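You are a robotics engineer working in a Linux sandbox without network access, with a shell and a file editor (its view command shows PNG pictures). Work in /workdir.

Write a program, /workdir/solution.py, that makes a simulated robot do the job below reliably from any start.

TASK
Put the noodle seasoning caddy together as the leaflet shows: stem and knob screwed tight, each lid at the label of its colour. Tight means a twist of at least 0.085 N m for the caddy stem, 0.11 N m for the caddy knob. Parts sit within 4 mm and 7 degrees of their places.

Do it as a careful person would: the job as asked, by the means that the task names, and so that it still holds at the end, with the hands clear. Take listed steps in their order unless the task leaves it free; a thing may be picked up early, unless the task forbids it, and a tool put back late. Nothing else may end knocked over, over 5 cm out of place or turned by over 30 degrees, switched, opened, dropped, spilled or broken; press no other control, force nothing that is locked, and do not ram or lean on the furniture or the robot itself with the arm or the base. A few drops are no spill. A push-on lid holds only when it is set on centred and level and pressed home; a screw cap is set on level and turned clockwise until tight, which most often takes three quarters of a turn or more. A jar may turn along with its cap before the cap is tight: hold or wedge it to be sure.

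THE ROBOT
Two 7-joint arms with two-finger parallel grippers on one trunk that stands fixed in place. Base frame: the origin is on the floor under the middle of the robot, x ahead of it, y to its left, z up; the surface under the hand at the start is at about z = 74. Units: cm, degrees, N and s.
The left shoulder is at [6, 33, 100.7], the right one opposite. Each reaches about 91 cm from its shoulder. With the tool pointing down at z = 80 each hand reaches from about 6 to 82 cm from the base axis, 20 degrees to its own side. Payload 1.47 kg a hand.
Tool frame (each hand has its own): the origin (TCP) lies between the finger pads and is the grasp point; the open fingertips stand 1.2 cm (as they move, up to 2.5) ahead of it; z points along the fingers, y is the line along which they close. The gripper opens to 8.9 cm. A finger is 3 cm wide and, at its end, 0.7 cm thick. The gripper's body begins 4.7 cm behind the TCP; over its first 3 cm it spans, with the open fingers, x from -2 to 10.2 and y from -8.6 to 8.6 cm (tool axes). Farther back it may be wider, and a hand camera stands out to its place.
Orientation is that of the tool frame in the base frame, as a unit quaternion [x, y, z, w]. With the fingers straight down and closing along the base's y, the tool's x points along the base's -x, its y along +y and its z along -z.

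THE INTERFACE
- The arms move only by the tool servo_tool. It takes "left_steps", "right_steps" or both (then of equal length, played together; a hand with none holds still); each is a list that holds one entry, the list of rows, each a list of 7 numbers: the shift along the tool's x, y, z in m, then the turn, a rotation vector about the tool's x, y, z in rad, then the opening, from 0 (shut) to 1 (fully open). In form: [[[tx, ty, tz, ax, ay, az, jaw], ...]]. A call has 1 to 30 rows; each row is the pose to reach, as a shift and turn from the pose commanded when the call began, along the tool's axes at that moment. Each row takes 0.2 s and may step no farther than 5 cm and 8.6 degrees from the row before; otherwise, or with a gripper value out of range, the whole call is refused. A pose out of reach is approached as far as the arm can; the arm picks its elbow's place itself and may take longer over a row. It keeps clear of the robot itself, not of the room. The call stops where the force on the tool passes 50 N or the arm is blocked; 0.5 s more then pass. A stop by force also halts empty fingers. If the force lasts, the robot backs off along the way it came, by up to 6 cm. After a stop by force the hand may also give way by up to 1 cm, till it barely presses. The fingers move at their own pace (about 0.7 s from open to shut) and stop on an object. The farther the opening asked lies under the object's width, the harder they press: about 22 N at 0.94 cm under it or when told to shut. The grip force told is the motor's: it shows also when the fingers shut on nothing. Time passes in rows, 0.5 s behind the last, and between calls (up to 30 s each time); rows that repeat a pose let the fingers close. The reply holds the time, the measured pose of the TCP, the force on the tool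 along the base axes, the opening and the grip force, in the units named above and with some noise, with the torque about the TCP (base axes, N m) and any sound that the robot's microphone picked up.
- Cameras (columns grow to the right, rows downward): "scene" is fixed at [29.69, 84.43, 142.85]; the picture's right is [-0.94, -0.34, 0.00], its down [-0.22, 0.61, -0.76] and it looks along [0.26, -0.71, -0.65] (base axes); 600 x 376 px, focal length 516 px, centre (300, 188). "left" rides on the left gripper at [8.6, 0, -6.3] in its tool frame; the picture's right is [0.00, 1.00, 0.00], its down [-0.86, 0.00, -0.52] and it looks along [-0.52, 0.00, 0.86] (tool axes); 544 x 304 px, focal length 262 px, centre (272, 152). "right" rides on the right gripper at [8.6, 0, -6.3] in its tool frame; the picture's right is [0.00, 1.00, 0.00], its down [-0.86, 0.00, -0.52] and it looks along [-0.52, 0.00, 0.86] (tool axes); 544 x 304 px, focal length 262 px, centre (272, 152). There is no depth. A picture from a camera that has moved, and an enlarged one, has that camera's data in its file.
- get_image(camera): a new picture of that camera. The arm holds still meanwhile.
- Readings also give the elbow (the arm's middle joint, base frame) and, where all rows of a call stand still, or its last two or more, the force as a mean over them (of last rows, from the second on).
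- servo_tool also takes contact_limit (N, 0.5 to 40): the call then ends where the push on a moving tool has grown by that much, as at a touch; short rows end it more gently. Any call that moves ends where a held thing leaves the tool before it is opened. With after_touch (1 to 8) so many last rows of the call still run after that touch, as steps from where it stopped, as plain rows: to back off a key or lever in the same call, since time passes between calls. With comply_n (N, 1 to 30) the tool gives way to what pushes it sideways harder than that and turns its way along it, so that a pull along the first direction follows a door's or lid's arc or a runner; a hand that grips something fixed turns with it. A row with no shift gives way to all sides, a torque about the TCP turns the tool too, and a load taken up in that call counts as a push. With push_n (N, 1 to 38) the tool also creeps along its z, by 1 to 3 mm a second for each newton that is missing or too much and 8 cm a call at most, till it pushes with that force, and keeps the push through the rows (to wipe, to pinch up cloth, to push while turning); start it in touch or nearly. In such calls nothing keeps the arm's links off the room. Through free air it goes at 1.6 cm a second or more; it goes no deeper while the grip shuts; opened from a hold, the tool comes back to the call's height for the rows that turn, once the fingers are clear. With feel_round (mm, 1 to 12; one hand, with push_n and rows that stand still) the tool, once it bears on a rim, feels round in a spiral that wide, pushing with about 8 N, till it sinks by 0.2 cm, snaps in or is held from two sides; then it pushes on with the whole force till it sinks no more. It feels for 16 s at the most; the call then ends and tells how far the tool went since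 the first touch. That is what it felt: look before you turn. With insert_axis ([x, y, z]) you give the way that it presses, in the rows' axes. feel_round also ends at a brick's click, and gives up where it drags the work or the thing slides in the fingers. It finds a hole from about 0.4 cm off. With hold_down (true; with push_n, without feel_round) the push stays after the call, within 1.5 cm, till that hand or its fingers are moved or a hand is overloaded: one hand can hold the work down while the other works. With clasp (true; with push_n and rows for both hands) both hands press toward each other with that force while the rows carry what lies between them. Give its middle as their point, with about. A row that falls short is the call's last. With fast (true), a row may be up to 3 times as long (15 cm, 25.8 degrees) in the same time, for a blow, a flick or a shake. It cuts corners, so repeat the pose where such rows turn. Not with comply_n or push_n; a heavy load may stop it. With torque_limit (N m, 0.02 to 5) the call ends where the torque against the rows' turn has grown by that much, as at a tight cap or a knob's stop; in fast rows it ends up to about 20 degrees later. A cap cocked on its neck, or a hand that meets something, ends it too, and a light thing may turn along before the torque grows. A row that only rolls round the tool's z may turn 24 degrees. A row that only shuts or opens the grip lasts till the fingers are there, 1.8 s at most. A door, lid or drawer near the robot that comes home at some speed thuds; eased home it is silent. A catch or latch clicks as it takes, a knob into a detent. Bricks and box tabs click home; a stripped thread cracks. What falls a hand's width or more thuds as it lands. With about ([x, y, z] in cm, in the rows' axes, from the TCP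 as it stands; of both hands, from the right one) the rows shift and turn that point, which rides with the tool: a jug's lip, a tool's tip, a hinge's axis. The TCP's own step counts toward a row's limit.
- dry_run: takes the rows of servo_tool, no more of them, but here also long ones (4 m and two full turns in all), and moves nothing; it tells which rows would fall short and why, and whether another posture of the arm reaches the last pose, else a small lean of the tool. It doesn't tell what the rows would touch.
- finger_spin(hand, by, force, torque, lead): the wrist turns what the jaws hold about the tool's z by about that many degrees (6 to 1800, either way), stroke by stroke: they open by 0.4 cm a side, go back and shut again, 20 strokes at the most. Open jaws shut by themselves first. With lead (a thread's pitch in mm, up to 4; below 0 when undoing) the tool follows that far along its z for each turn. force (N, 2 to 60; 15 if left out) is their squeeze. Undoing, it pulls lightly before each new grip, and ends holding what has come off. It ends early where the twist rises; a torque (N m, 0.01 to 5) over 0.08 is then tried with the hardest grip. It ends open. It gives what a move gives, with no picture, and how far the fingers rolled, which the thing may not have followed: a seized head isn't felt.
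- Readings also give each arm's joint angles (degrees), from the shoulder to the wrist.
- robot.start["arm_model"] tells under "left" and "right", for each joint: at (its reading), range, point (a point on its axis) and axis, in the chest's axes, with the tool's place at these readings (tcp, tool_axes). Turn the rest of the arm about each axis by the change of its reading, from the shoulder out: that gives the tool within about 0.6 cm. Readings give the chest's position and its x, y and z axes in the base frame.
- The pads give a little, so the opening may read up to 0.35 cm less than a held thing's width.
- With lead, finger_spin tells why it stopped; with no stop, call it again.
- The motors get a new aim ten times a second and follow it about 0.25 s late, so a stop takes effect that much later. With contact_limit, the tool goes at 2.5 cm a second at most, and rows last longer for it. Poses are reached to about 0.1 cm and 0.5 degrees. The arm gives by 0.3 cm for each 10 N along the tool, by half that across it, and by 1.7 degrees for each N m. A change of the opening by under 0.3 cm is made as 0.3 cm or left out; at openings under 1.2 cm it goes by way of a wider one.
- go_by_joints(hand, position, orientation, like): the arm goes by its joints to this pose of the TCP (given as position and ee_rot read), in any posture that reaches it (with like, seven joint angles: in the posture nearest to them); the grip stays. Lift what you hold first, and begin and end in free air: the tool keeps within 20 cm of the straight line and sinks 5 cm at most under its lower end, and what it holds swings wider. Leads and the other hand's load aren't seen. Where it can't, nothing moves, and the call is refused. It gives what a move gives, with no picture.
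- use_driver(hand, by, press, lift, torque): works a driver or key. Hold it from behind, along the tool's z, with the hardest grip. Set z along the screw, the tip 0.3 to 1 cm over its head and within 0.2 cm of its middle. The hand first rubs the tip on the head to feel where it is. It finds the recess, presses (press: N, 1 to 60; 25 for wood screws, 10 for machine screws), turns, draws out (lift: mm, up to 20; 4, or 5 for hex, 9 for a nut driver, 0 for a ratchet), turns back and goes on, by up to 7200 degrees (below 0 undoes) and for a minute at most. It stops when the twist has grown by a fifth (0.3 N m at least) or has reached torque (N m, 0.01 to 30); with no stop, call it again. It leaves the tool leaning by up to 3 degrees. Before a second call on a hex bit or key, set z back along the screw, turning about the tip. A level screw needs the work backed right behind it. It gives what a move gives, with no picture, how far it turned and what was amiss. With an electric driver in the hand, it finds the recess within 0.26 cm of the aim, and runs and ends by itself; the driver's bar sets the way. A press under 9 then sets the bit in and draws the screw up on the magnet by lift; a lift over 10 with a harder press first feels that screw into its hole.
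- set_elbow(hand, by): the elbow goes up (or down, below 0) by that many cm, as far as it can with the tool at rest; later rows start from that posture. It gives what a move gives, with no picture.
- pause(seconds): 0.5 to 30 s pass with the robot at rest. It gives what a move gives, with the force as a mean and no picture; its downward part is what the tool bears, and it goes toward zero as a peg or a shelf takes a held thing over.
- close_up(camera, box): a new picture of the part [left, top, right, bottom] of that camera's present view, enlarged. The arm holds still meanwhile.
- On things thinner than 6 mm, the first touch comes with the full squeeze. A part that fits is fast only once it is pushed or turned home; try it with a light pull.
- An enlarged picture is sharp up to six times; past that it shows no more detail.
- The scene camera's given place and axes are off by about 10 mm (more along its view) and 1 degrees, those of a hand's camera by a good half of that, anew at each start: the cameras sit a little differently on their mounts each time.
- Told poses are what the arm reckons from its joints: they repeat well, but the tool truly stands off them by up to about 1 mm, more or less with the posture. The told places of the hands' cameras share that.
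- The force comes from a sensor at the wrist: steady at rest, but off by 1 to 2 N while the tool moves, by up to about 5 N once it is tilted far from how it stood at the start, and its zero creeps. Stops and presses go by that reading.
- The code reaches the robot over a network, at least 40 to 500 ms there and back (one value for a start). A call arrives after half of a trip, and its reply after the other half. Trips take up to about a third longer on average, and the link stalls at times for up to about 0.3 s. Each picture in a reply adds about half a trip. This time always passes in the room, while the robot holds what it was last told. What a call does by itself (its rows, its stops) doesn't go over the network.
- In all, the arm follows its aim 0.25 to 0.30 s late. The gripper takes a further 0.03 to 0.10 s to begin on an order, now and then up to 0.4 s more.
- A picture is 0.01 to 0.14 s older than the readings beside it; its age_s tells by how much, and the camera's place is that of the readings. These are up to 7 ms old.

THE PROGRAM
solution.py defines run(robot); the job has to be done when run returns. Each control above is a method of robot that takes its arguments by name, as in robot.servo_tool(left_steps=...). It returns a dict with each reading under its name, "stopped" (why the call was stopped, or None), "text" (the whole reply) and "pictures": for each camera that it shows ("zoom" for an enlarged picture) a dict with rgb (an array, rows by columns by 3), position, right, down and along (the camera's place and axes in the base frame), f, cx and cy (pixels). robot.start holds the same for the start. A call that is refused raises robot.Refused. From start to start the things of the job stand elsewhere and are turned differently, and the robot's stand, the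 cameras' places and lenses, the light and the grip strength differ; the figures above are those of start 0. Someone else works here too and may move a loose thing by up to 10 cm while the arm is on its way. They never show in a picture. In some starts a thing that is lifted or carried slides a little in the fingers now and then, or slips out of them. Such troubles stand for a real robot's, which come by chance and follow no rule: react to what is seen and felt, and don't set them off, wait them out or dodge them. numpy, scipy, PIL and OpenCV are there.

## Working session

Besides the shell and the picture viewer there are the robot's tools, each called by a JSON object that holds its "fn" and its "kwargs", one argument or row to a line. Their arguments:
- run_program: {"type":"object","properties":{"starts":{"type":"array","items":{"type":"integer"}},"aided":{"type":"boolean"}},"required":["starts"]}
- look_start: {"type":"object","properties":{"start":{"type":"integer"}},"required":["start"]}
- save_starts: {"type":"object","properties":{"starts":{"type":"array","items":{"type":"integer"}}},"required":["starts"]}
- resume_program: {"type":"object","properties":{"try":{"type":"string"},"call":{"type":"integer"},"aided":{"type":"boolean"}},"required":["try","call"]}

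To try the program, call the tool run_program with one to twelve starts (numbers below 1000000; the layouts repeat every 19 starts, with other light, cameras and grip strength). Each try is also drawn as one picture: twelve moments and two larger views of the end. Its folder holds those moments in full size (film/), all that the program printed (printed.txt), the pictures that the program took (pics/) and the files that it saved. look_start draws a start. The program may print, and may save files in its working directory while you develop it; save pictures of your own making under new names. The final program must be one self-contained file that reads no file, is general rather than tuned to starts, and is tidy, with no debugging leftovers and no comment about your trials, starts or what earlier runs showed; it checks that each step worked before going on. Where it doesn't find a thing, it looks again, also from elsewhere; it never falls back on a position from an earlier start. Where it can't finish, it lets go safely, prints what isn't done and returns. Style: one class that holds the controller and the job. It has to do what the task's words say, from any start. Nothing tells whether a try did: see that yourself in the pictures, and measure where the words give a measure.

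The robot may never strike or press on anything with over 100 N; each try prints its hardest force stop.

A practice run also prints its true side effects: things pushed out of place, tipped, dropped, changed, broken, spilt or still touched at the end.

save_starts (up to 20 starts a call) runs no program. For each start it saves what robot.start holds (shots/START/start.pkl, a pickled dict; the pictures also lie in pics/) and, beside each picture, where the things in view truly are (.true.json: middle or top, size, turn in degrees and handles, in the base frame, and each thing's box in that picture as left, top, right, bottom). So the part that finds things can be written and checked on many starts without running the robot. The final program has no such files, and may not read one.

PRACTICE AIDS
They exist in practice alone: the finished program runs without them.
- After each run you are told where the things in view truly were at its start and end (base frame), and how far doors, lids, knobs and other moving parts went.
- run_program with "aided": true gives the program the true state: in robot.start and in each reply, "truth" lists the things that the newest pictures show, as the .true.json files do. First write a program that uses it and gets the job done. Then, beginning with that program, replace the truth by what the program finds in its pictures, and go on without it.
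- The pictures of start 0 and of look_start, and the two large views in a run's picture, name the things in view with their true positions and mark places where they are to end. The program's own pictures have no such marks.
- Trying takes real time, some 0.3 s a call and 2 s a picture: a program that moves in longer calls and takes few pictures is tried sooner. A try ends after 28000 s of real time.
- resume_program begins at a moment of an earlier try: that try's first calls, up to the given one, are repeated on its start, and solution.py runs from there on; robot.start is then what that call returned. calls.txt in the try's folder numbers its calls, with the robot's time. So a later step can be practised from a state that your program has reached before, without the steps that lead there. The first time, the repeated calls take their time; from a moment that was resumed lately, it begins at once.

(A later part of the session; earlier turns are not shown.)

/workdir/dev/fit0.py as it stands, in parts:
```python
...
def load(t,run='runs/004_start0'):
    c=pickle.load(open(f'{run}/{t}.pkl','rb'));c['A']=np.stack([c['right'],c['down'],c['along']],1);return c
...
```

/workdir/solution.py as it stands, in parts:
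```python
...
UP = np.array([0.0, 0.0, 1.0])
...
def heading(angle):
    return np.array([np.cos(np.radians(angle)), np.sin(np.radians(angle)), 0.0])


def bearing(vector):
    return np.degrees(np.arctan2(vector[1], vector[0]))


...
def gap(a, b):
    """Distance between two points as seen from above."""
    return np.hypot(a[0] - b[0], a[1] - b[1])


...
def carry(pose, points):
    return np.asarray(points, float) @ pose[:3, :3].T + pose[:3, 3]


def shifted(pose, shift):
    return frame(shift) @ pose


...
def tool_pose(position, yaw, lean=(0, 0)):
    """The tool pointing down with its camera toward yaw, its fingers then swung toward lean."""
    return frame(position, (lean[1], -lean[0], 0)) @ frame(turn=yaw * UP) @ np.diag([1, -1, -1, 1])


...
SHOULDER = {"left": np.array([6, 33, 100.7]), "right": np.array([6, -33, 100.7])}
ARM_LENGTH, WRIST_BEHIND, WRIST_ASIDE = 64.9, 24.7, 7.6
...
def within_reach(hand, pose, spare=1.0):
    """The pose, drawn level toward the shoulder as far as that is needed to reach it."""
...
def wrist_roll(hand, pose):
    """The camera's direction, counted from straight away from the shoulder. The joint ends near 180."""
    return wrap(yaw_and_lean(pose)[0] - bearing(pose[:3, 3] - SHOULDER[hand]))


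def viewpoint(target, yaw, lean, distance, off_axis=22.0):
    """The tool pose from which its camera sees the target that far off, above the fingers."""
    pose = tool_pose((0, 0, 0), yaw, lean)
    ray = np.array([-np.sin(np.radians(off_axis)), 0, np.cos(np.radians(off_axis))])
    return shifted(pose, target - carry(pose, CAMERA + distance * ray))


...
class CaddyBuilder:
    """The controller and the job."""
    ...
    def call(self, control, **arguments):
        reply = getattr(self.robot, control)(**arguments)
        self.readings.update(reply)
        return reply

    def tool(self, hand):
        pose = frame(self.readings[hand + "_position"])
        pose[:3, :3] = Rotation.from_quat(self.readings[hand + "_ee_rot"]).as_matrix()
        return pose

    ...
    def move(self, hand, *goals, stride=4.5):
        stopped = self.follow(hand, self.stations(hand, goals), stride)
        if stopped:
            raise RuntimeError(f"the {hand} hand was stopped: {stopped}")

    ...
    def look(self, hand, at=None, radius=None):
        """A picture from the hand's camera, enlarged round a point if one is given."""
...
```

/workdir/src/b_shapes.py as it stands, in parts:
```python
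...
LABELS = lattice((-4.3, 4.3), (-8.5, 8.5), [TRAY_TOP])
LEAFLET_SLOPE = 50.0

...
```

```bash
cd /workdir; cat src/c_vision.py src/d_hand.py src/e_robot.py
```

```text
# ---------------------------------------------------------------- seeing

HUES = {"red": (-2, 11), "wood": (24, 13), "yellow": (50, 10), "green": (125, 40), "blue": (215, 25)}


def ramp(value, low, high):
    return np.clip((value - low) / (high - low), 0, 1)


def likeness(colour, rgb):
    """How much each pixel looks like the colour, from 0 to 1. The bare table reads (1, 1, 1)."""
    hue, _, most = cv2.split(cv2.cvtColor(rgb, cv2.COLOR_RGB2HSV))
    least = rgb.min(axis=-1)
    saturation = (most - least) / (most + 0.06)
    if colour == "glass":
        red, green, blue = cv2.split(rgb)
        tint = np.minimum(green - red, 1.5 * (blue - red)) / (green + 0.2)
        return ramp(tint, 0.015, 0.07) * ramp(saturation, 0.5, 0.35)
    if colour in ("metal", "shine"):
        return ramp(saturation, 0.45, 0.25) * ramp(least, 0.15, 0.4)
    if colour == "hole":
        return ramp(most, 0.9, 0.3)
    middle, spread = HUES[colour]
    return ramp(abs(wrap(hue - middle)), spread + 3, spread - 3) * ramp(saturation, 0.25, 0.45)


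def table_colour(rgb):
    """The commonest bright and pale colour in a picture."""
    pixels = rgb[::4, ::4].reshape(-1, 3).astype(float)
    pale = np.ptp(pixels, axis=1) < 0.4 * pixels.max(axis=1)
    return np.median(pixels[pale & (pixels[:, 1] > np.median(pixels[:, 1]))], axis=0)


def make_view(picture, white, mount, blockers):
    """A picture with its colour cast taken out. blockers are the solids of the hand that it may show."""
    told = frame(picture["position"])
    told[:3, :3] = np.column_stack([picture["right"], picture["down"], picture["along"]])
    return SimpleNamespace(rgb=(picture["rgb"] / white).astype(np.float32), told=told, pose=told @ mount,
                           f=picture["f"], centre=np.array([picture["cx"], picture["cy"]]) - 0.5,
                           size=np.array(picture["rgb"].shape[1::-1]), blockers=blockers)


def project(view, points, camera=None):
    camera = view.pose if camera is None else camera
    local = (points - camera[:3, 3]) @ camera[:3, :3]
    return view.centre + view.f * local[..., :2] / np.maximum(local[..., 2:], 0.5)


def pixels_per_cm(view, point):
    return view.f / max((point - view.pose[:3, 3]) @ view.pose[:3, 2], 0.5)


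def in_picture(view, pixels, margin=0):
    return ((pixels >= margin) & (pixels <= view.size - 1 - margin)).all(axis=-1)


def cover(view, solids, margin=0):
    """The mask of what these solids take up in a view, grown by so many pixels."""
    mask = np.zeros(view.size[::-1], np.uint8)
    for solid in solids:
        hull = cv2.convexHull(np.round(project(view, solid).clip(-2e4, 2e4)).astype(np.int32))
        cv2.fillConvexPoly(mask, hull, 1)
        if margin:
            cv2.polylines(mask, [hull], True, 1, int(2 * margin + 1))
    return mask > 0


def solids_of(kind, pose):
    return [carry(pose, solid) for _, solid in SHAPES[kind].solids]


def outline(view, kind, pose, hidden):
    """Points of a thing that should show as edges: places in its frame, picture normals, colours."""
    form = SHAPES[kind]
    spacing = max(2.5, 0.15 * pixels_per_cm(view, pose[:3, 3]))
    flat = [project(view, solid).astype(np.float32) for solid in solids_of(kind, pose)]
    orders = [cv2.convexHull(pixels, clockwise=True, returnPoints=False)[:, 0] for pixels in flat]
    loops = [(colour, solid[order]) for (colour, solid), order in zip(form.solids, orders)]
    found = []
    for index, (colour, loop) in enumerate(loops + list(form.marks)):
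        loop = np.vstack([loop, loop[:1]])
        steps = np.diff(project(view, carry(pose, loop)), axis=0)
        run = np.r_[0, np.cumsum(np.linalg.norm(steps, axis=1))]
        stations = np.linspace(0, run[-1], int(np.clip(run[-1] / spacing, 8, 160)), endpoint=False)
        points = np.column_stack([np.interp(stations, run, column) for column in loop.T])
        sides = np.minimum(np.searchsorted(run, stations, "right") - 1, len(steps) - 1)
        normals = unit(steps[sides] @ [[0, 1], [-1, 0]])
        pixels = project(view, carry(pose, points))
        keep = in_picture(view, pixels, 2)
        keep[keep] = ~hidden[tuple(np.round(pixels[keep]).astype(int).T[::-1])]
        for other, order in enumerate(orders):
            if other != index < len(loops):
                keep[keep] = [cv2.pointPolygonTest(flat[other][order], tuple(pixel), True) < -0.5
                              for pixel in pixels[keep] + normals[keep]]
        if keep.any():
            found.append((points[keep], normals[keep], colour))
    return found


def edge_strength(view, pixels, normals, colour, reach):
    """For each pixel, how much of an edge of that colour lies at each half pixel along its normal."""
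    offsets = np.arange(-2 * reach - 5, 2 * reach + 6) / 2
    places = (pixels[:, None] + offsets[:, None] * normals[:, None]).astype(np.float32)
    side = (0.7 * normals @ [[0, 1], [-1, 0]]).astype(np.float32)[:, None]
    rgb = sum(cv2.remap(view.rgb, places + k * side, None, cv2.INTER_LINEAR, borderMode=cv2.BORDER_REPLICATE)
              for k in (-1, 0, 1)) / 3
    change = rgb[:, 6:-4] - rgb[:, 4:-6]
    alike = likeness(colour, rgb)
    inner, outer = np.maximum(alike[:, :-10], alike[:, 2:-8]), np.minimum(alike[:, 10:], alike[:, 8:-2])
    if colour == "metal":
        return np.abs(change).max(axis=2) * (0.3 + 0.7 * inner)
    if colour == "shine":
        return np.maximum(-change.min(axis=2), 0) * (0.15 + 0.85 * inner * (1 - outer))
    if colour == "hole":
        return np.maximum(change.max(axis=2), 0)
    if colour == "glass":
        return np.maximum(change[..., 0] - 0.6 * change[..., 1], 0) * 4 * (0.15 + 0.85 * inner)
    return np.abs(change).max(axis=2) * (0.1 + 0.9 * inner * (1 - outer))


def fit(views, kind, pose, freedoms, hiders=()):
    """Moves a thing until its outline lies on the edges in the views.

    freedoms holds one row for each way it may move: the likely shift and turn (base axes, about
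    its origin). Gives the pose, the share of the outline that found an edge, and the matches.
    """
    freedoms = np.asarray(freedoms, float)

    def placed(amounts):
        motion = amounts @ freedoms
        result = frame(turn=motion[3:]) @ pose
        result[:3, 3] = pose[:3, 3] + motion[:3]
        return result

    views = [view for view in views if in_picture(view, project(view, pose[:3, 3]), -60)]
    masks = [cover(view, [*view.blockers, *hiders], 1 + view.f / 150) for view in views]
    amounts, support, matches = np.zeros(len(freedoms)), 0.0, []
    trials = np.random.default_rng(0).normal(size=(1200, len(freedoms))).clip(-2.5, 2.5)
    for doubt in (1.0, 0.35, 0.1, 0.0, 0.0):
        here, nudged = placed(amounts), [placed(amounts + 0.01 * way) for way in np.eye(len(freedoms))]
        groups = []
        for view, mask in zip(views, masks):
            for points, normals, colour in outline(view, kind, here, mask):
                pixels = project(view, carry(here, points))
                slopes = np.column_stack([((project(view, carry(other, points)) - pixels) * normals).sum(axis=1)
                                          for other in nudged]) / 0.01
                groups.append((view, points, normals, colour, pixels, slopes))
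        if sum(len(group[1]) for group in groups) < 12:
            return SimpleNamespace(pose=pose, support=0.0, matches=[])
        slopes = np.vstack([group[5] for group in groups])
        typical = np.percentile(np.linalg.norm(slopes, axis=1), 80)
        reach = int(min(2.5 * doubt * typical, 70)) + 3
        strength = np.vstack([edge_strength(view, pixels, normals, colour, reach)
                              for view, _, normals, colour, pixels, _ in groups]).astype(np.float32)
        rows = np.arange(len(strength))
        if doubt:
            votes = cv2.GaussianBlur(strength / (strength + 0.08), (0, 1), max(1.0, 0.5 * doubt * typical))
            votes[:, [0, -1]] = np.median(votes)
            every = rows[::1 + len(rows) // 600]
            columns = np.round(2 * (doubt * trials @ slopes[every].T + reach)).astype(int).clip(0, 4 * reach)
            scores = votes[every, columns].mean(axis=1) * (1 - 0.01 * ((amounts + doubt * trials) ** 2).mean(axis=1))
            amounts = amounts + doubt * trials[np.argsort(scores)[-5:]].mean(axis=0)
            continue
        peak = 1 + (strength * np.hanning(4 * reach + 9)[4:-4])[:, 1:-1].argmax(axis=1)
        before, top, after = (strength[rows, peak + k] for k in (-1, 0, 1))
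        offsets = (peak + ((after - before) / (2 * np.maximum(2 * top - before - after, 1e-4))).clip(-1, 1)) / 2 - reach
        weights = top / (top + 0.05)
        step = least_squares(lambda s: np.r_[weights * (slopes @ s - offsets), 0.5 * (amounts + s)],
                             0 * amounts, loss="cauchy", f_scale=0.6).x
        amounts = amounts + step
        good = (np.abs(slopes @ step - offsets) < 1.5) & (top > 0.025)
        support, matches, first = good.mean(), [], 0
        for view, points, normals, _, pixels, _ in groups:
            span = slice(first, first + len(points))
            first += len(points)
            seen = pixels + offsets[span, None] * normals
            matches.append((view, points[good[span]], normals[good[span]], seen[good[span]]))
    return SimpleNamespace(pose=placed(amounts), support=support, matches=matches)


def on_table(shift, turn=0.0):
    """The freedoms of a thing that may slide and turn on the table."""
    return np.diag([shift, shift, 0, 0, 0, turn])[[0, 1, 5] if turn else [0, 1]]


def anyhow(shift, turn):
    return np.diag([shift] * 3 + [turn] * 3)


# ---------------------------------------------------------------- the hand and the room it needs

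HANDS = ("left", "right")
SHOULDER = {"left": np.array([6, 33, 100.7]), "right": np.array([6, -33, 100.7])}
ARM_LENGTH, WRIST_BEHIND, WRIST_ASIDE = 64.9, 24.7, 7.6
CAMERA = np.array([8.6, 0, -6.3])
OPEN = 8.9


def fingertip(opening):
    """How far the fingertips stand ahead of the TCP: they swing on links as they close."""
    return np.sqrt(5.5 ** 2 - (opening / 2 - 0.9) ** 2) - 2.95


def finger_solids(opening):
    pad, tip = opening / 2, fingertip(opening)
    knee_y, knee_z = (np.interp(opening, (0, 3.3, 6.2, OPEN), ends)
                      for ends in ((5.2, 6.7, 7.9, 8.7), (-3.7, -4.4, -5.5, -6.8)))
    link = [(pad + 1.4, tip - 4.2), (knee_y, knee_z), (pad + 0.3, tip - 6.5), (5.2, knee_z - 2.6)]
    finger = [lattice((-1.65, 1.65), (pad, pad + 0.7), (tip - 4.05, tip)),
              lattice((-1.1, 1.1), (pad + 0.7, pad + 1.45), (tip - 4.2, tip - 0.9)),
              lattice((-1.45, 1.45), (pad, pad + 1.6), (-4.7, tip - 3.8)),
              np.array([(x, y, z) for x in (-0.8, 0.8) for y, z in link])]
    return finger + [solid * (1, -1, 1) for solid in finger]


def skin(corners, spacing):
    """Points all over the faces of a solid with eight corners, which come in a lattice's order."""
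    block = np.reshape(corners, (2, 2, 2, 3))
    counts = [2 + int(np.linalg.norm(np.diff(block, axis=axis), axis=-1).max() / spacing) for axis in range(3)]
    shares = [np.linspace((1, 0), (0, 1), count) for count in counts]
    outer = np.ones(counts, bool)
    outer[1:-1, 1:-1, 1:-1] = False
    return np.einsum("ai,bj,ck,ijkx->abcx", *shares, block)[outer]


BODY = np.vstack([
    skin([(x, y, z) for x0, x1 in ((-3.8, -2.1), (3.8, 2.8)) for y in (-5.2, 5.2)
          for x, z in ((x0, -15.5), (x1, -4.7))], 1.3),
    skin(lattice((-5.8, -3.3), (-1.75, 1.75), (-12.1, -8.1)), 1.2),
    skin([(x, y, z) for y in (-1.6, 1.6) for x, z in ((7.4, -7.9), (9.7, -6.3), (9.1, -9.9), (11.3, -8.6))], 1.2),
    np.linspace((3.7, 0, -11.5), (8, 0, -8.6), 6),
    *(circle(5, z, 16) for z in range(-30, -15, 2))])


def hand_points(opening):
    return np.vstack([BODY] + [skin(solid, 0.9) for solid in finger_solids(opening)])


def spare_reach(hand, pose):
    """How much farther the arm could stretch with the tool at this pose."""
    wrist = (SHOULDER[hand] - carry(pose, (0, 0, -WRIST_BEHIND))) @ pose[:3, :3]
    return ARM_LENGTH - np.hypot(np.hypot(wrist[0], wrist[1]) - WRIST_ASIDE, wrist[2])


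def within_reach(hand, pose, spare=1.0):
    """The pose, drawn level toward the shoulder as far as that is needed to reach it."""
    for _ in range(100):
        if spare_reach(hand, pose) >= spare:
            break
        pose = shifted(pose, 0.3 * unit((SHOULDER[hand] - carry(pose, (0, 0, -WRIST_BEHIND))) * (1, 1, 0)))
    return pose


def wrist_roll(hand, pose):
    """The camera's direction, counted from straight away from the shoulder. The joint ends near 180."""
    return wrap(yaw_and_lean(pose)[0] - bearing(pose[:3, 3] - SHOULDER[hand]))


def viewpoint(target, yaw, lean, distance, off_axis=22.0):
    """The tool pose from which its camera sees the target that far off, above the fingers."""
    pose = tool_pose((0, 0, 0), yaw, lean)
    ray = np.array([-np.sin(np.radians(off_axis)), 0, np.cos(np.radians(off_axis))])
    return shifted(pose, target - carry(pose, CAMERA + distance * ray))


# ---------------------------------------------------------------- the job

class CaddyBuilder:
    """The controller and the job."""

    def __init__(self, robot):
        self.robot = robot
        self.readings = dict(robot.start)
        self.jaw = dict.fromkeys(HANDS, OPEN)
        self.mount = {hand: np.eye(4) for hand in HANDS}
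        self.white = {hand: table_colour(robot.start["pictures"][hand]["rgb"]) for hand in HANDS}

    # ---- controls

    def call(self, control, **arguments):
        reply = getattr(self.robot, control)(**arguments)
        self.readings.update(reply)
        return reply

    def tool(self, hand):
        pose = frame(self.readings[hand + "_position"])
        pose[:3, :3] = Rotation.from_quat(self.readings[hand + "_ee_rot"]).as_matrix()
        return pose

    def rows(self, hand, poses):
        inverse = np.linalg.inv(self.tool(hand))
        steps = [inverse @ pose for pose in poses]
        rows = [[*step[:3, 3] / 100, *Rotation.from_matrix(step[:3, :3]).as_rotvec(), self.jaw[hand] / OPEN]
                for step in steps]
        return {hand + "_steps": [np.array(rows).tolist()]}

    def stations(self, hand, goals):
        """The tool's pose and the goals as rows of x, y, z, yaw and lean, the yaw unwound for the wrist."""
        sense = np.sign(self.robot.start["arm_model"][hand]["axis"][6][2])
        roll = sense * self.readings[hand + "_joint angles"][6]
        rows = []
        for pose in [self.tool(hand), *goals]:
            yaw, lean = yaw_and_lean(pose)
            outward, wanted = bearing(pose[:3, 3] - SHOULDER[hand]), wrist_roll(hand, pose)
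            stays = not rows or abs(wrap(wanted - roll)) < 15
            roll = roll + wrap(wanted - roll) if stays else wanted
            rows.append([*pose[:3, 3], outward + roll, *lean])
        return np.array(rows)

    def follow(self, hand, stations, stride=4.5, **limits):
        """Plays a path of stations, starting and ending gently. Gives the reason if it is stopped."""
        steps = np.diff(stations, axis=0)
        turning = abs(steps[:, 3]) + np.linalg.norm(steps[:, 4:], axis=1)
        run = np.r_[0, np.cumsum(np.maximum(np.linalg.norm(steps[:, :3], axis=1) / stride, turning / 8) + 1e-6)]
        calls = int(run[-1] / 23) + 1
        share = np.linspace(0, 1, int(1.25 * run[-1] / calls) + 3)[1:]
        share -= 0.2 * np.sin(2 * np.pi * share) / (2 * np.pi)
        for index in range(calls):
            rows = np.column_stack([np.interp((index + share) * run[-1] / calls, run, column) for column in stations.T])
            poses = [tool_pose(row[:3], row[3], row[4:]) for row in rows]
            stopped = self.call("servo_tool", **self.rows(hand, poses), **limits)["stopped"]
            if stopped:
                return stopped
        return None

    def move(self, hand, *goals, stride=4.5):
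        stopped = self.follow(hand, self.stations(hand, goals), stride)
        if stopped:
            raise RuntimeError(f"the {hand} hand was stopped: {stopped}")

    def set_jaw(self, hand, opening):
        self.jaw[hand] = float(np.clip(opening, 0, OPEN))
        self.call("servo_tool", **self.rows(hand, [self.tool(hand)] * 2))
        return self.readings[hand + "_opening"]

    def look(self, hand, at=None, radius=None):
        """A picture from the hand's camera, enlarged round a point if one is given."""
        tool = self.tool(hand)
        blockers = [carry(tool, solid) for solid in finger_solids(self.readings[hand + "_opening"])]
        if at is None:
            picture = self.call("get_image", camera=hand)["pictures"][hand]
        else:
            wide = self.robot.start["pictures"][hand]
            x, y, z = carry(np.linalg.inv(tool @ frame(CAMERA, (0, -31.2, 0)) @ frame(turn=90 * UP)), at)
            size = np.array(wide["rgb"].shape[1::-1])
            half = size / 2 * np.clip(2 * radius * wide["f"] / z / size[1], 1 / 6, 1)
            middle = np.clip(wide["f"] * np.array([x, y]) / z + (wide["cx"], wide["cy"]), half, size - half)
            box = np.r_[middle - half, middle + half].round().astype(int).tolist()
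            picture = self.call("close_up", camera=hand, box=box)["pictures"]["zoom"]
        return make_view(picture, self.white[hand], self.mount[hand], blockers)
```

```bash
cd /workdir; cat dev/lib.py dev/e5.py dev/t1.py lay.py dev/pm.py
```

```text
import glob,pickle,sys,json
import numpy as np
np.set_printoptions(precision=2,suppress=True,linewidth=150)
for f in sorted(glob.glob('/workdir/src/[a-d]_*.py')): exec(compile(open(f).read(),f,'exec'))
def grid(ims,cols,out='/workdir/v/a.png'):
    h=max(i.shape[0] for i in ims);w=max(i.shape[1] for i in ims)
    ims=[np.pad(i,((0,h-i.shape[0]),(0,w-i.shape[1]),(0,0))) for i in ims]
    while len(ims)%cols:ims.append(ims[0]*0)
    cv2.imwrite(out,np.vstack([np.hstack(ims[i:i+cols]) for i in range(0,len(ims),cols)]))
def draw(view,items,scale=1,im=None):
    if im is None: im=(np.clip(view.rgb*.75,0,1)[...,::-1]*255).astype(np.uint8).copy()
    im=cv2.resize(im,None,fx=scale,fy=scale,interpolation=cv2.INTER_CUBIC)
    for kind,pose in items:
        for p,n,c in outline(view,kind,pose,cover(view,view.blockers)):
            for u in (project(view,carry(pose,p))+.5)*scale-.5: cv2.circle(im,tuple(np.round(u*8).astype(int)),5,(255,0,255),-1,cv2.LINE_AA,3)
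    return im
import pickle
def run(robot):
    b=CaddyBuilder(robot);D=[];truth={}
    def note():
        for t in b.readings.get('truth',[]): truth[t['name'],tuple(t['centre'])]=t
    def snap(h,tag,at=None,r=None):
        v=b.look(h,at,r);note();D.append(dict(tag=tag,hand=h,rgb=np.round(v.rgb*b.white[h]).astype(np.uint8),told=v.told,f=v.f,centre=v.centre,blockers=v.blockers,tool=b.tool(h),q=b.readings[h+'_joint angles']))
    def go(h,p):
        b.move(h,p);e=np.linalg.inv(p)@b.tool(h)
        if np.linalg.norm(e[:3,3])>.3 or e[0,0]<.999:print('short',h,p[:3,3].round(),e[:3,3].round(1),b.readings[h+'_joint angles'])
    note();tray=np.array([t for t in robot.start['truth'] if 'tray' in t['name']][0]['centre'])
    b.call('close_up',camera='scene',box=[0,0,600,376])
    for h,s in(('right',-1),('left',1)):
        b.move(h,shifted(b.tool(h),(112-b.tool(h)[2,3])*UP));go(h,tool_pose((35,45*s,112),s*-60 if s>0 else 60))
    for h,s,ys in(('left',1,(50,25)),('right',-1,(-24,0))):
        for x,y in((44,ys[0]),(70,ys[0]),(70,ys[1]),(44,ys[1])):
            yaw=bearing(np.array([x,y,0])-SHOULDER[h])
            go(h,within_reach(h,viewpoint(np.array([x,y,74]),yaw,20*heading(yaw)[:2],44,20)));snap(h,'survey')
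        out=bearing(tray-SHOULDER[h]);need=0 if h=='left' else np.clip((gap(tray,SHOULDER[h])-52)*1.2,0,35)
        for roll,dist,lean,way in((-150,34,0,0),(-90,28,25,-90),(-30,38,0,0),(20,28,25,0),(90,34,25,90),(150,28,0,0),(90,30,15,-90)):
            L=lean*heading(out+way)*(1 if h=='left' else .6)+need*heading(out)
            go(h,within_reach(h,viewpoint(tray,out+roll,L[:2],dist)));snap(h,'cal',tray,10.5)
        go(h,tool_pose((35,45*s,112),s*-60))
    pickle.dump((D,list(truth.values())),open('data.pkl','wb'))
import sys,time;sys.path.insert(0,'dev')
from lib import *
L=lambda t,r='004':pickle.load(open(f'runs/{r}_start0/{t}.pkl','rb'))
white=table_colour(L('tray1')['rgb']);print(white)
for t in('tray0','tray3','tray5','held0','held2'):
    c=L(t);s=c['state'];T=frame(s['left_position']);T[:3,:3]=Rotation.from_quat(s['left_ee_rot']).as_matrix()
    v=make_view(c,white,np.eye(4),[]);K=np.linalg.inv(T)@v.told;print(K[:3,3],K[:3,2].round(4).tolist())
V=[make_view(L(f'trayz{k}'),white,np.eye(4),[]) for k in range(8)]
P=resting_pose('tray',52.8,23.7,-165);M=[]
for v in V:
    t=time.time();f=fit([v],'tray',P,on_table(1,2));f=fit([v],'tray',f.pose,anyhow(.4,1));print(f.support,f.pose[:3,3],time.time()-t);M+=f.matches
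def res(x,free):
    m=frame(x[:3],x[3:6]);P=resting_pose('tray',*x[6:9]);P[2,3]+=x[9]*free[0];o=[]
    for v,p,n,s in M:
        u=project(v,carry(P,p),v.told@m);u=v.centre+(u-v.centre)*(1+x[10]*free[1]);o.append(((u-s)*n).sum(1))
    return np.concatenate(o)
for free in((1,1),(1,0),(0,1),(0,0)):
    r=least_squares(res,[0]*6+[52.8,23.7,-165,0,0],args=(free,),loss='cauchy',f_scale=.5);print(r.x.round(3).tolist(),r.cost,r.fun.std())
i=0
for v,p,n,s in M[:18]: print(len(p),r.fun[i:i+len(p)].mean().round(2),end='; ');i+=len(p)
m=frame(r.x[:3],r.x[3:6]);np.save('dev/m1.npy',m);ims=[]
for tag,kind,xyz,fr in(('stem','stem',(68.3,7.3,0),on_table(.5)),('knob','knob',(71.6,33.6,0),on_table(.5)),('pot','pot',(42.4,40.8,0),on_table(.5)),('lid','yellow',(45.2,4.9,0),on_table(.5)),('spoon','spoon',(44,-4.6,84),on_table(.5,5))):
    W=[make_view(L(f'{tag}z{k}'),white,m,[]) for k in range(2)]
    for w in([W[0]],[W[1]],W):
        f=fit(w,kind,resting_pose(kind,*xyz),fr);print('\n',tag,f.pose[:3,3],round(f.support,2),end='')
    ims+=[draw(w,[(kind,f.pose)]) for w in W]
grid(ims+[draw(make_view(L('trayz1'),white,m,[]),[('tray',resting_pose('tray',*r.x[6:9]))])],3)
import json,pickle,numpy as np,cv2
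def things(s):
    out=[]
    for c in('scene','left','right'):
        for t in json.load(open(f'shots/{s}/pics/000_{c}.true.json'))['things']:
            if not any(t['name']==o['name'] and t['centre']==o['centre'] for o in out): out.append(t)
    return out
if __name__=='__main__':
  ims=[]
  for s in range(19):
    T=things(s); d=pickle.load(open(f'shots/{s}/start.pkl','rb'))
    print(s,len(T),d['left_position'],d['right_position'],d['chest position'],d['pictures']['scene']['position'],round(d['pictures']['scene']['f']),d['pictures']['left']['f'],d['pictures']['right']['f'],d['pictures']['left']['rgb'].shape)
    for t in T:
        if t['name'] in('caddy tray','caddy stem','spoon block','caddy knob'):print('   ',t['name'],t['centre'],t['size'],t['yaw'],t['tilt'])
    im=np.full((300,480,3),255,np.uint8)
    P=lambda x,y:(int(280-y*4.5),int(300-(x-28)*4.5))
    for y in range(-40,61,10): cv2.line(im,P(20,y),P(100,y),(220,220,220) if y else (150,150,150))
    for x in range(30,100,10): cv2.line(im,P(x,-50),P(x,70),(220,220,220)); cv2.putText(im,str(x),P(x,61),0,.35,(0,0,0))
    for t in T:
        x,y,z=t['centre'];n=t['name'];a=np.radians(t['yaw'])
        if n in('caddy tray','spoon block'):
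            u=np.array([np.cos(a),np.sin(a)])*t['size'][0]/2;v=np.array([-np.sin(a),np.cos(a)])*t['size'][1]/2
            cv2.polylines(im,[np.array([P(*(np.array([x,y])+i*u+j*v)) for i,j in((1,1),(1,-1),(-1,-1),(-1,1))])],True,(0,70,140),2)
        elif 'spoon' in n:
            u=np.array([np.cos(a),np.sin(a)])*4.4
            cv2.line(im,P(x-u[0],y-u[1]),P(x+u[0],y+u[1]),(0,0,0),2);cv2.circle(im,P(x,y),3,(0,0,0),-1)
        else:
            col={'red':(0,0,255),'yellow':(0,200,230),'blue':(255,0,0),'green':(0,160,0),'seasoning':(170,170,100)}.get(n.split()[0],(0,70,140) if 'knob' in n else (120,120,120))
            cv2.circle(im,P(x,y),int(t['size'][0]*2.25),col,-1)
    cv2.putText(im,str(s),(440,20),0,.6,(0,0,0));cv2.rectangle(im,(0,0),(479,299),(0,0,0))
    ims.append(im)
  ims.append(ims[0]*0)
  cv2.imwrite('v/lay.png',np.vstack([np.hstack(ims[i:i+4]) for i in range(0,20,4)]))
import sys,pickle,numpy as np,cv2
out,cols,sc=sys.argv[1],int(sys.argv[2]),float(sys.argv[3])
ims=[]
for f in sys.argv[4:]:
    im=pickle.load(open(f,'rb'))['rgb'][...,::-1] if f.endswith('pkl') else cv2.imread(f)
    im=cv2.resize(im,(int(544*sc),int(304*sc)),interpolation=cv2.INTER_AREA if sc<1 else cv2.INTER_CUBIC)
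    cv2.putText(im,f.split('/')[-1][:-4],(2,12),0,.45,(0,0,255));ims.append(im)
while len(ims)%cols:ims.append(ims[0]*0)
cv2.imwrite(out,np.vstack([np.hstack(ims[i:i+cols]) for i in range(0,len(ims),cols)]))
```

View /workdir/v/lay.png

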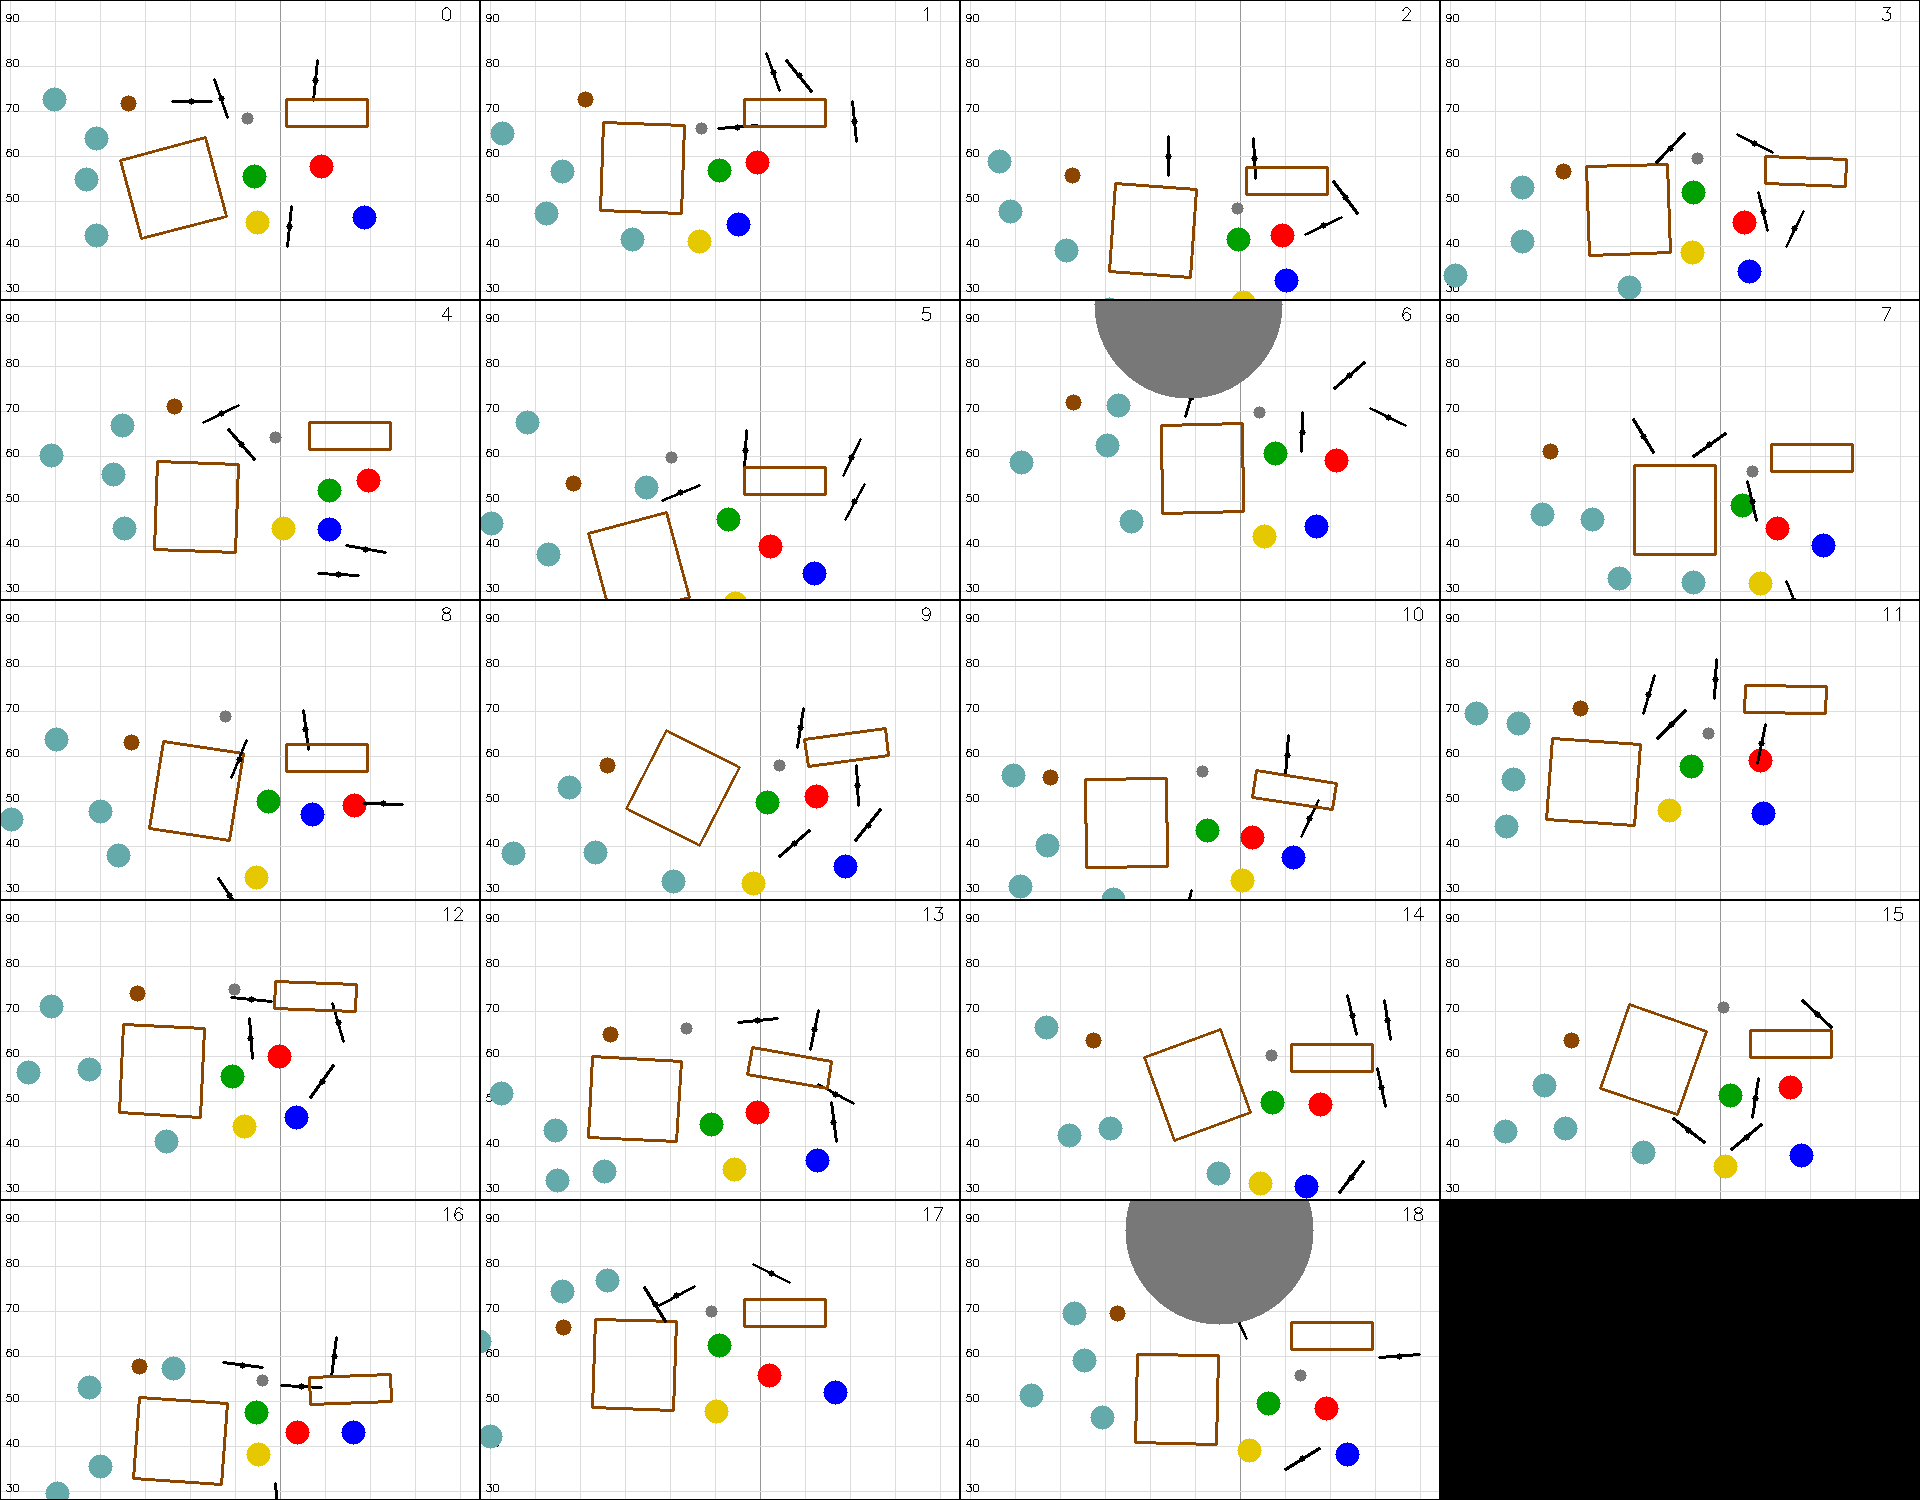

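View /workdir/start0/pics/000_scene.png

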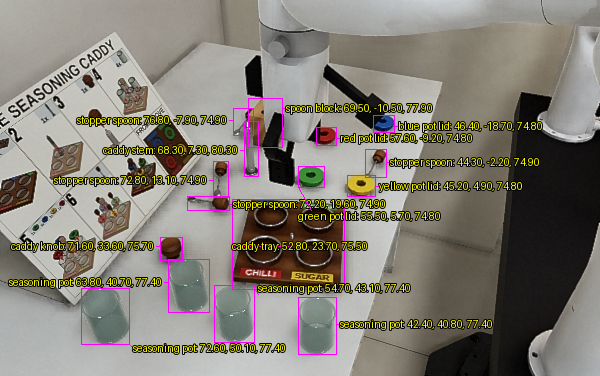

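```bash
cd /workdir; python -c "
import pickle,numpy as np
for s in range(19):
    d=pickle.load(open(f'shots/{s}/start.pkl','rb'))
    print(s,np.round(d['left_position']),np.round(d['right_position']),np.round(d['left_joint angles']),np.round(d['right_joint angles']),np.round(d['right_elbow']),np.round(d['left_elbow']))
d=pickle.load(open(f'shots/0/start.pkl','rb'))
for h in ('left','right'):print(d['arm_model'][h])
print(d.keys())
"; cat runs/009_start1/printed.txt | head -30; ls runs/009_start1 runs/009_start1/*
```

```text
0 [ 48.  34. 103.] [ 38. -10. 106.] [  73.  -28.  -61.  118.  -25.   78. -160.] [  50.  -17.  -12.  118.   -4.   78. -141.] [  5. -36. 130.] [  7.  45. 128.]
1 [46. 24. 99.] [ 44. -14. 103.] [  81.  -25.  -60.  125.  -23.   70. -148.] [  83.  -17.  -50.  117.  -14.   75. -142.] [  9. -39. 130.] [  9.  43. 128.]
2 [ 43.  16. 101.] [ 44. -14. 106.] [  40.  -13.  -14.  123.   -3.   70. -153.] [  84.  -17.  -49.  112.  -13.   79. -142.] [  9. -39. 130.] [  5.  35. 130.]
3 [ 42.  19. 104.] [ 49. -21.  99.] [  39.  -18.  -15.  123.   -5.   74. -154.] [  74.   -9.  -54.  118.   -8.   67. -158.] [ 10. -36. 130.] [  4.  37. 130.]
4 [ 40.  23. 107.] [ 44. -13. 103.] [  36.  -25.  -16.  124.   -7.   80. -157.] [  55.  -10.  -25.  116.   -4.   72. -149.] [  8. -35. 130.] [  0.  39. 129.]
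5 [ 40.  24. 107.] [ 45.  -9. 104.] [  76.  -39.  -43.  123.  -25.   87. -139.] [  27.   -3.    4.  108.    0.   75. -149.] [  9. -31. 130.] [  6.  49. 126.]
6 [60. 20. 98.] [ 42. -19. 108.] [ -10.   18.   27.   93.   -9.   71. -161.] [  93.  -36.  -52.  115.  -28.   90. -133.] [ 11. -48. 126.] [ 20.  33. 127.]
7 [ 44.  15. 104.] [ 37. -12. 108.] [  50.  -13.  -22.  118.   -5.   75. -150.] [  57.  -22.  -19.  119.   -7.   82. -140.] [  4. -39. 130.] [  6.  36. 130.]
8 [ 36.  16. 109.] [ 44. -15. 105.] [  62.  -30.  -24.  122.  -12.   86. -138.] [  87.  -21.  -52.  114.  -16.   79. -140.] [ 10. -41. 129.] [  3.  43. 128.]
9 [ 38.  10. 108.] [ 39. -24. 107.] [  43.  -16.   -6.  115.   -2.   81. -142.] [  76.  -41.  -43.  124.  -26.   89. -139.] [  5. -49. 126.] [  4.  35. 130.]
10 [ 43.  31. 106.] [ 44. -15. 101.] [  66.  -35.  -48.  121.  -25.   85. -153.] [  83.  -19.  -51.  121.  -15.   71. -142.] [  9. -40. 130.] [  4.  47. 127.]
11 [ 42.  20. 107.] [ 44. -13. 105.] [  38.  -21.  -15.  120.   -5.   80. -156.] [  56.  -10.  -26.  113.   -4.   76. -149.] [  8. -35. 130.] [  2.  38. 130.]
12 [ 40.  24. 109.] [ 45. -10. 100.] [  60.  -31.  -33.  120.  -16.   87. -148.] [  30.   -4.    0.  117.    0.   68. -150.] [  9. -31. 130.] [  3.  44. 128.]
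13 [44. 16. 99.] [ 44. -14. 105.] [  39.  -12.  -14.  125.   -3.   66. -153.] [  83.  -17.  -50.  114.  -14.   77. -142.] [  9. -39. 130.] [  6.  35. 130.]
14 [52.  3. 99.] [ 39. -25. 106.] [  16.   15.   20.   96.   -5.   71. -143.] [  63.  -36.  -37.  127.  -21.   84. -145.] [  3. -47. 127.] [ 17.  28. 128.]
15 [ 43.  17. 100.] [ 41. -21. 103.] [  39.  -14.  -14.  126.   -4.   68. -153.] [  79.  -34.  -48.  126.  -25.   79. -138.] [  7. -47. 127.] [  5.  35. 130.]
16 [49. 29. 99.] [ 43. -16. 103.] [  78.  -21.  -65.  121.  -20.   69. -158.] [  83.  -22.  -50.  119.  -17.   76. -141.] [  9. -41. 129.] [  9.  42. 129.]
17 [49. 41. 99.] [ 45. -12. 103.] [-87. -22.  67. 119.  21.  71. 152.] [  46.   -8.  -17.  115.   -2.   72. -150.] [  8. -33. 130.] [ 10.  24. 129.]
18 [46.  8. 99.] [ 39. -25. 107.] [  24.   -1.    8.  115.    0.   66. -148.] [  63.  -37.  -36.  125.  -21.   87. -145.] [  2. -47. 127.] [ 10.  30. 130.]
{'at': [72.6, -27.91, -61.12, 117.45, -24.92, 78.08, -159.9], 'range': [[-175.0, 175.0], [-116.0, 118.0], [-175.0, 175.0], [-3.0, 181.0], [-175.0, 175.0], [-95.0, 178.0], [-175.0, 175.0]], 'point': [[6.0, 33.0, 0.0], [6.0, 33.0, 0.0], [1.9, 46.09, 25.89], [6.96, 45.32, 27.08], [40.92, 36.41, 26.88], [40.92, 36.41, 26.88], [48.06, 33.83, 17.18]], 'axis': [[0.0, 0.0, -1.0], [0.9542, 0.2991, 0.0], [0.14, -0.4466, -0.8837], [0.2293, 0.8829, -0.4098], [-0.9193, 0.3348, 0.2068], [0.3428, 0.9394, 0.0027], [-0.0006, -0.0026, 1.0]], 'slides': [False, False, False, False, False, False, False], 'tcp': [48.07, 33.87, 2.2], 'tool_axes': [[-1.0, -0.0009, -0.0006], [-0.0009, 1.0, 0.0026], [0.0006, 0.0026, -1.0]]}
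{'at': [50.06, -16.77, -11.95, 118.09, -3.58, 78.34, -140.93], 'range': [[-175.0, 175.0], [-116.0, 118.0], [-175.0, 175.0], [-3.0, 181.0], [-175.0, 175.0], [-95.0, 178.0], [-175.0, 175.0]], 'point': [[6.0, -33.0, 0.0], [6.0, -33.0, 0.0], [0.57, -39.48, 28.05], [4.56, -36.41, 29.54], [32.02, -14.53, 30.2], [32.02, -14.53, 30.2], [37.91, -9.73, 20.5]], 'axis': [[0.0, 0.0, 1.0], [-0.7667, 0.642, 0.0], [-0.1853, -0.2213, 0.9575], [-0.6228, 0.7801, 0.0597], [0.7578, 0.6205, -0.2018], [-0.6338, 0.7735, -0.0014], [0.0011, -0.0009, -1.0]], 'slides': [False, False, False, False, False, False, False], 'tcp': [37.93, -9.74, 5.52], 'tool_axes': [[-1.0, -0.0044, -0.0011], [-0.0044, 1.0, -0.0009], [0.0011, -0.0009, -1.0]]}
dict_keys(['stopped', 'text', 'clock', 'left_position', 'left_ee_rot', 'left_ft_force', 'left_moment', 'left_opening', 'left_grasp_force', 'left_joint angles', 'left_elbow', 'right_position', 'right_ee_rot', 'right_ft_force', 'right_moment', 'right_opening', 'right_grasp_force', 'right_joint angles', 'right_elbow', 'chest position', 'chest axes', 'pictures', 'arm_model'])
every row is in reach
[[ 44.05 -14.05 112.04 180.     0.     0.  ]
 [ 35.   -45.   112.    60.     0.     0.  ]]
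stopped in row 11 (right hand): the arm was blocked; the commanded pose is now the measured one
['clock: 4.7', 'right_position: [40.07, -27.49, 111.97]', 'right_ee_rot: [0.446, 0.895, 0.0, 0.003]', 'right_ft_force: [-0.2, 0.2, 0.0]', 'right_moment: [-0.04, -0.04, 0.01]', 'right_opening: 8.88', 'right_grasp_force: 0.1', 'right_joint angles: [61.5, -33.8, -35.8, 115.1, -19.3, 92.9, -97.6]', 'right_elbow: [2.6, -45.7, 127.39]', "right joints allow a turn about the tool's z of: [300.0, -130.0]", 'the right forearm leant on something, up to 16 N', 'stops so far: 1', 'stopped in row 11 (right hand): the arm was blocked; the commanded pose is now the measured one']
stopped in row 3 (right hand): the arm was blocked; the commanded pose is now the measured one [55.4, -32.8, -32.5, 116.1, -17.7, 92.4, -96.6] [1.39, -44.6, 127.71] [39.72, -28.39, 111.79] 2.0999999999999996
None [45.6, -37.3, -31.4, 118.5, -18.5, 94.1, -82.0] [-2.01, -45.0, 126.7] [38.03, -34.47, 111.98] 1.7999999999999998
None [39.8, -38.9, -31.2, 119.2, -19.1, 94.8, -73.9] [-3.7, -44.63, 126.3] [37.03, -37.99, 112.02] 1.700000000000001
None [34.3, -39.5, -31.6, 119.2, -19.8, 95.5, -66.5] [-5.01, -43.82, 126.2] [36.04, -41.51, 112.05] 1.5999999999999996
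None [30.0, -40.2, -32.9, 119.1, -20.8, 95.9, -58.5] [-6.01, -43.19, 125.9] [34.94, -45.03, 111.96] 1.5999999999999996
runs/009_start1/calls.txt
runs/009_start1/film.png
runs/009_start1/printed.txt
runs/009_start1/solution.py

runs/009_start1:
calls.txt
film
film.png
pics
printed.txt
solution.py

runs/009_start1/film:
00_0s.png
01_0s.png
02_7s.png
03_7s.png
04_7s.png
05_7s.png
06_12s.png
07_12s.png
08_12s.png
09_12s.png
10_14s.png
11_14s.png

runs/009_start1/pics:
000_left.json
000_left.png
000_right.json
000_right.png
000_scene.json
000_scene.png
```

```bash
cd /workdir; sed -i 's/LEAFLET_SLOPE = 50.0/LEAFLET_SLOPE = 55.0/' src/b_shapes.py
cat > dev/e5.py <<'EOF'
import pickle,time
def run(robot):
    b=CaddyBuilder(robot);D=[];truth={}
    def note():
        for t in b.readings.get('truth',[]): truth[t['name'],tuple(t['centre'])]=t
    def snap(h,tag,at=None,r=None):
        v=b.look(h,at,r);note();D.append(dict(tag=tag,hand=h,rgb=np.round(v.rgb*b.white[h]).astype(np.uint8),told=v.told,f=v.f,centre=v.centre,blockers=v.blockers,tool=b.tool(h),q=b.readings[h+'_joint angles']))
    def go(h,p):
        s=1 if h=='left' else -1
        az=bearing(carry(p,(0,0,-WRIST_BEHIND))-SHOULDER[h])
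        like=[-s*az,10,0,100,0,70,s*wrist_roll(h,p)];t=b.readings['clock'];t0=time.time()
        try: r=b.call('go_by_joints',hand=h,position=p[:3,3].tolist(),orientation=Rotation.from_matrix(p[:3,:3]).as_quat().tolist(),like=like)
        except robot.Refused as e: print('refused',h,p[:3,3].round(),e);return
        e=np.linalg.inv(p)@b.tool(h)
        print(h,p[:3,3].round(),e[:3,3].round(2),round(np.degrees(Rotation.from_matrix(e[:3,:3]).magnitude()),2),b.readings[h+'_joint angles'],b.readings[h+'_elbow'],r['stopped'],round(b.readings['clock']-t,1),round(time.time()-t0,1))
        if len(D)==0:print(r['text'])
    note();tray=np.array([t for t in robot.start['truth'] if 'tray' in t['name']][0]['centre'])
    PARK={'left':tool_pose((36,52,110),30),'right':tool_pose((32,-33,110),0)}
    for h in('right','left'):
        b.move(h,shifted(b.tool(h),max(0,104-b.tool(h)[2,3])*UP));go(h,PARK[h])
    for h,s,ys in(('left',1,(50,24)),('right',-1,(-22,2))):
        for x,y in((42,ys[0]),(70,ys[0]),(70,ys[1]),(42,ys[1])):
            yaw=bearing(np.array([x,y,0])-SHOULDER[h])
            go(h,within_reach(h,viewpoint(np.array([x,y,74]),yaw,20*heading(yaw)[:2],44,20)));snap(h,'survey')
        if h=='right':
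            L=[np.array(t['centre']) for t in truth.values() if 'lid' in t['name']];tray=min(L,key=lambda c:gap(c,(48,-5)))
        out=bearing(tray-SHOULDER[h])
        for roll,dist,lean,way in((-150,36,0,0),(-90,32,25,-90),(-30,42,0,0),(20,32,25,0),(90,36,25,90),(150,32,0,0),(90,32,15,-90)):
            L=lean*heading(out+way)*(1 if h=='left' else .6)
            go(h,within_reach(h,viewpoint(tray,out+roll,L[:2],dist)));snap(h,'cal',tray,10.5)
        go(h,PARK[h])
    pickle.dump((D,list(truth.values()),b.white),open('data.pkl','wb'))
EOF
cat src/[a-e]_*.py dev/e5.py > solution.py
```

```text
(no output)
```

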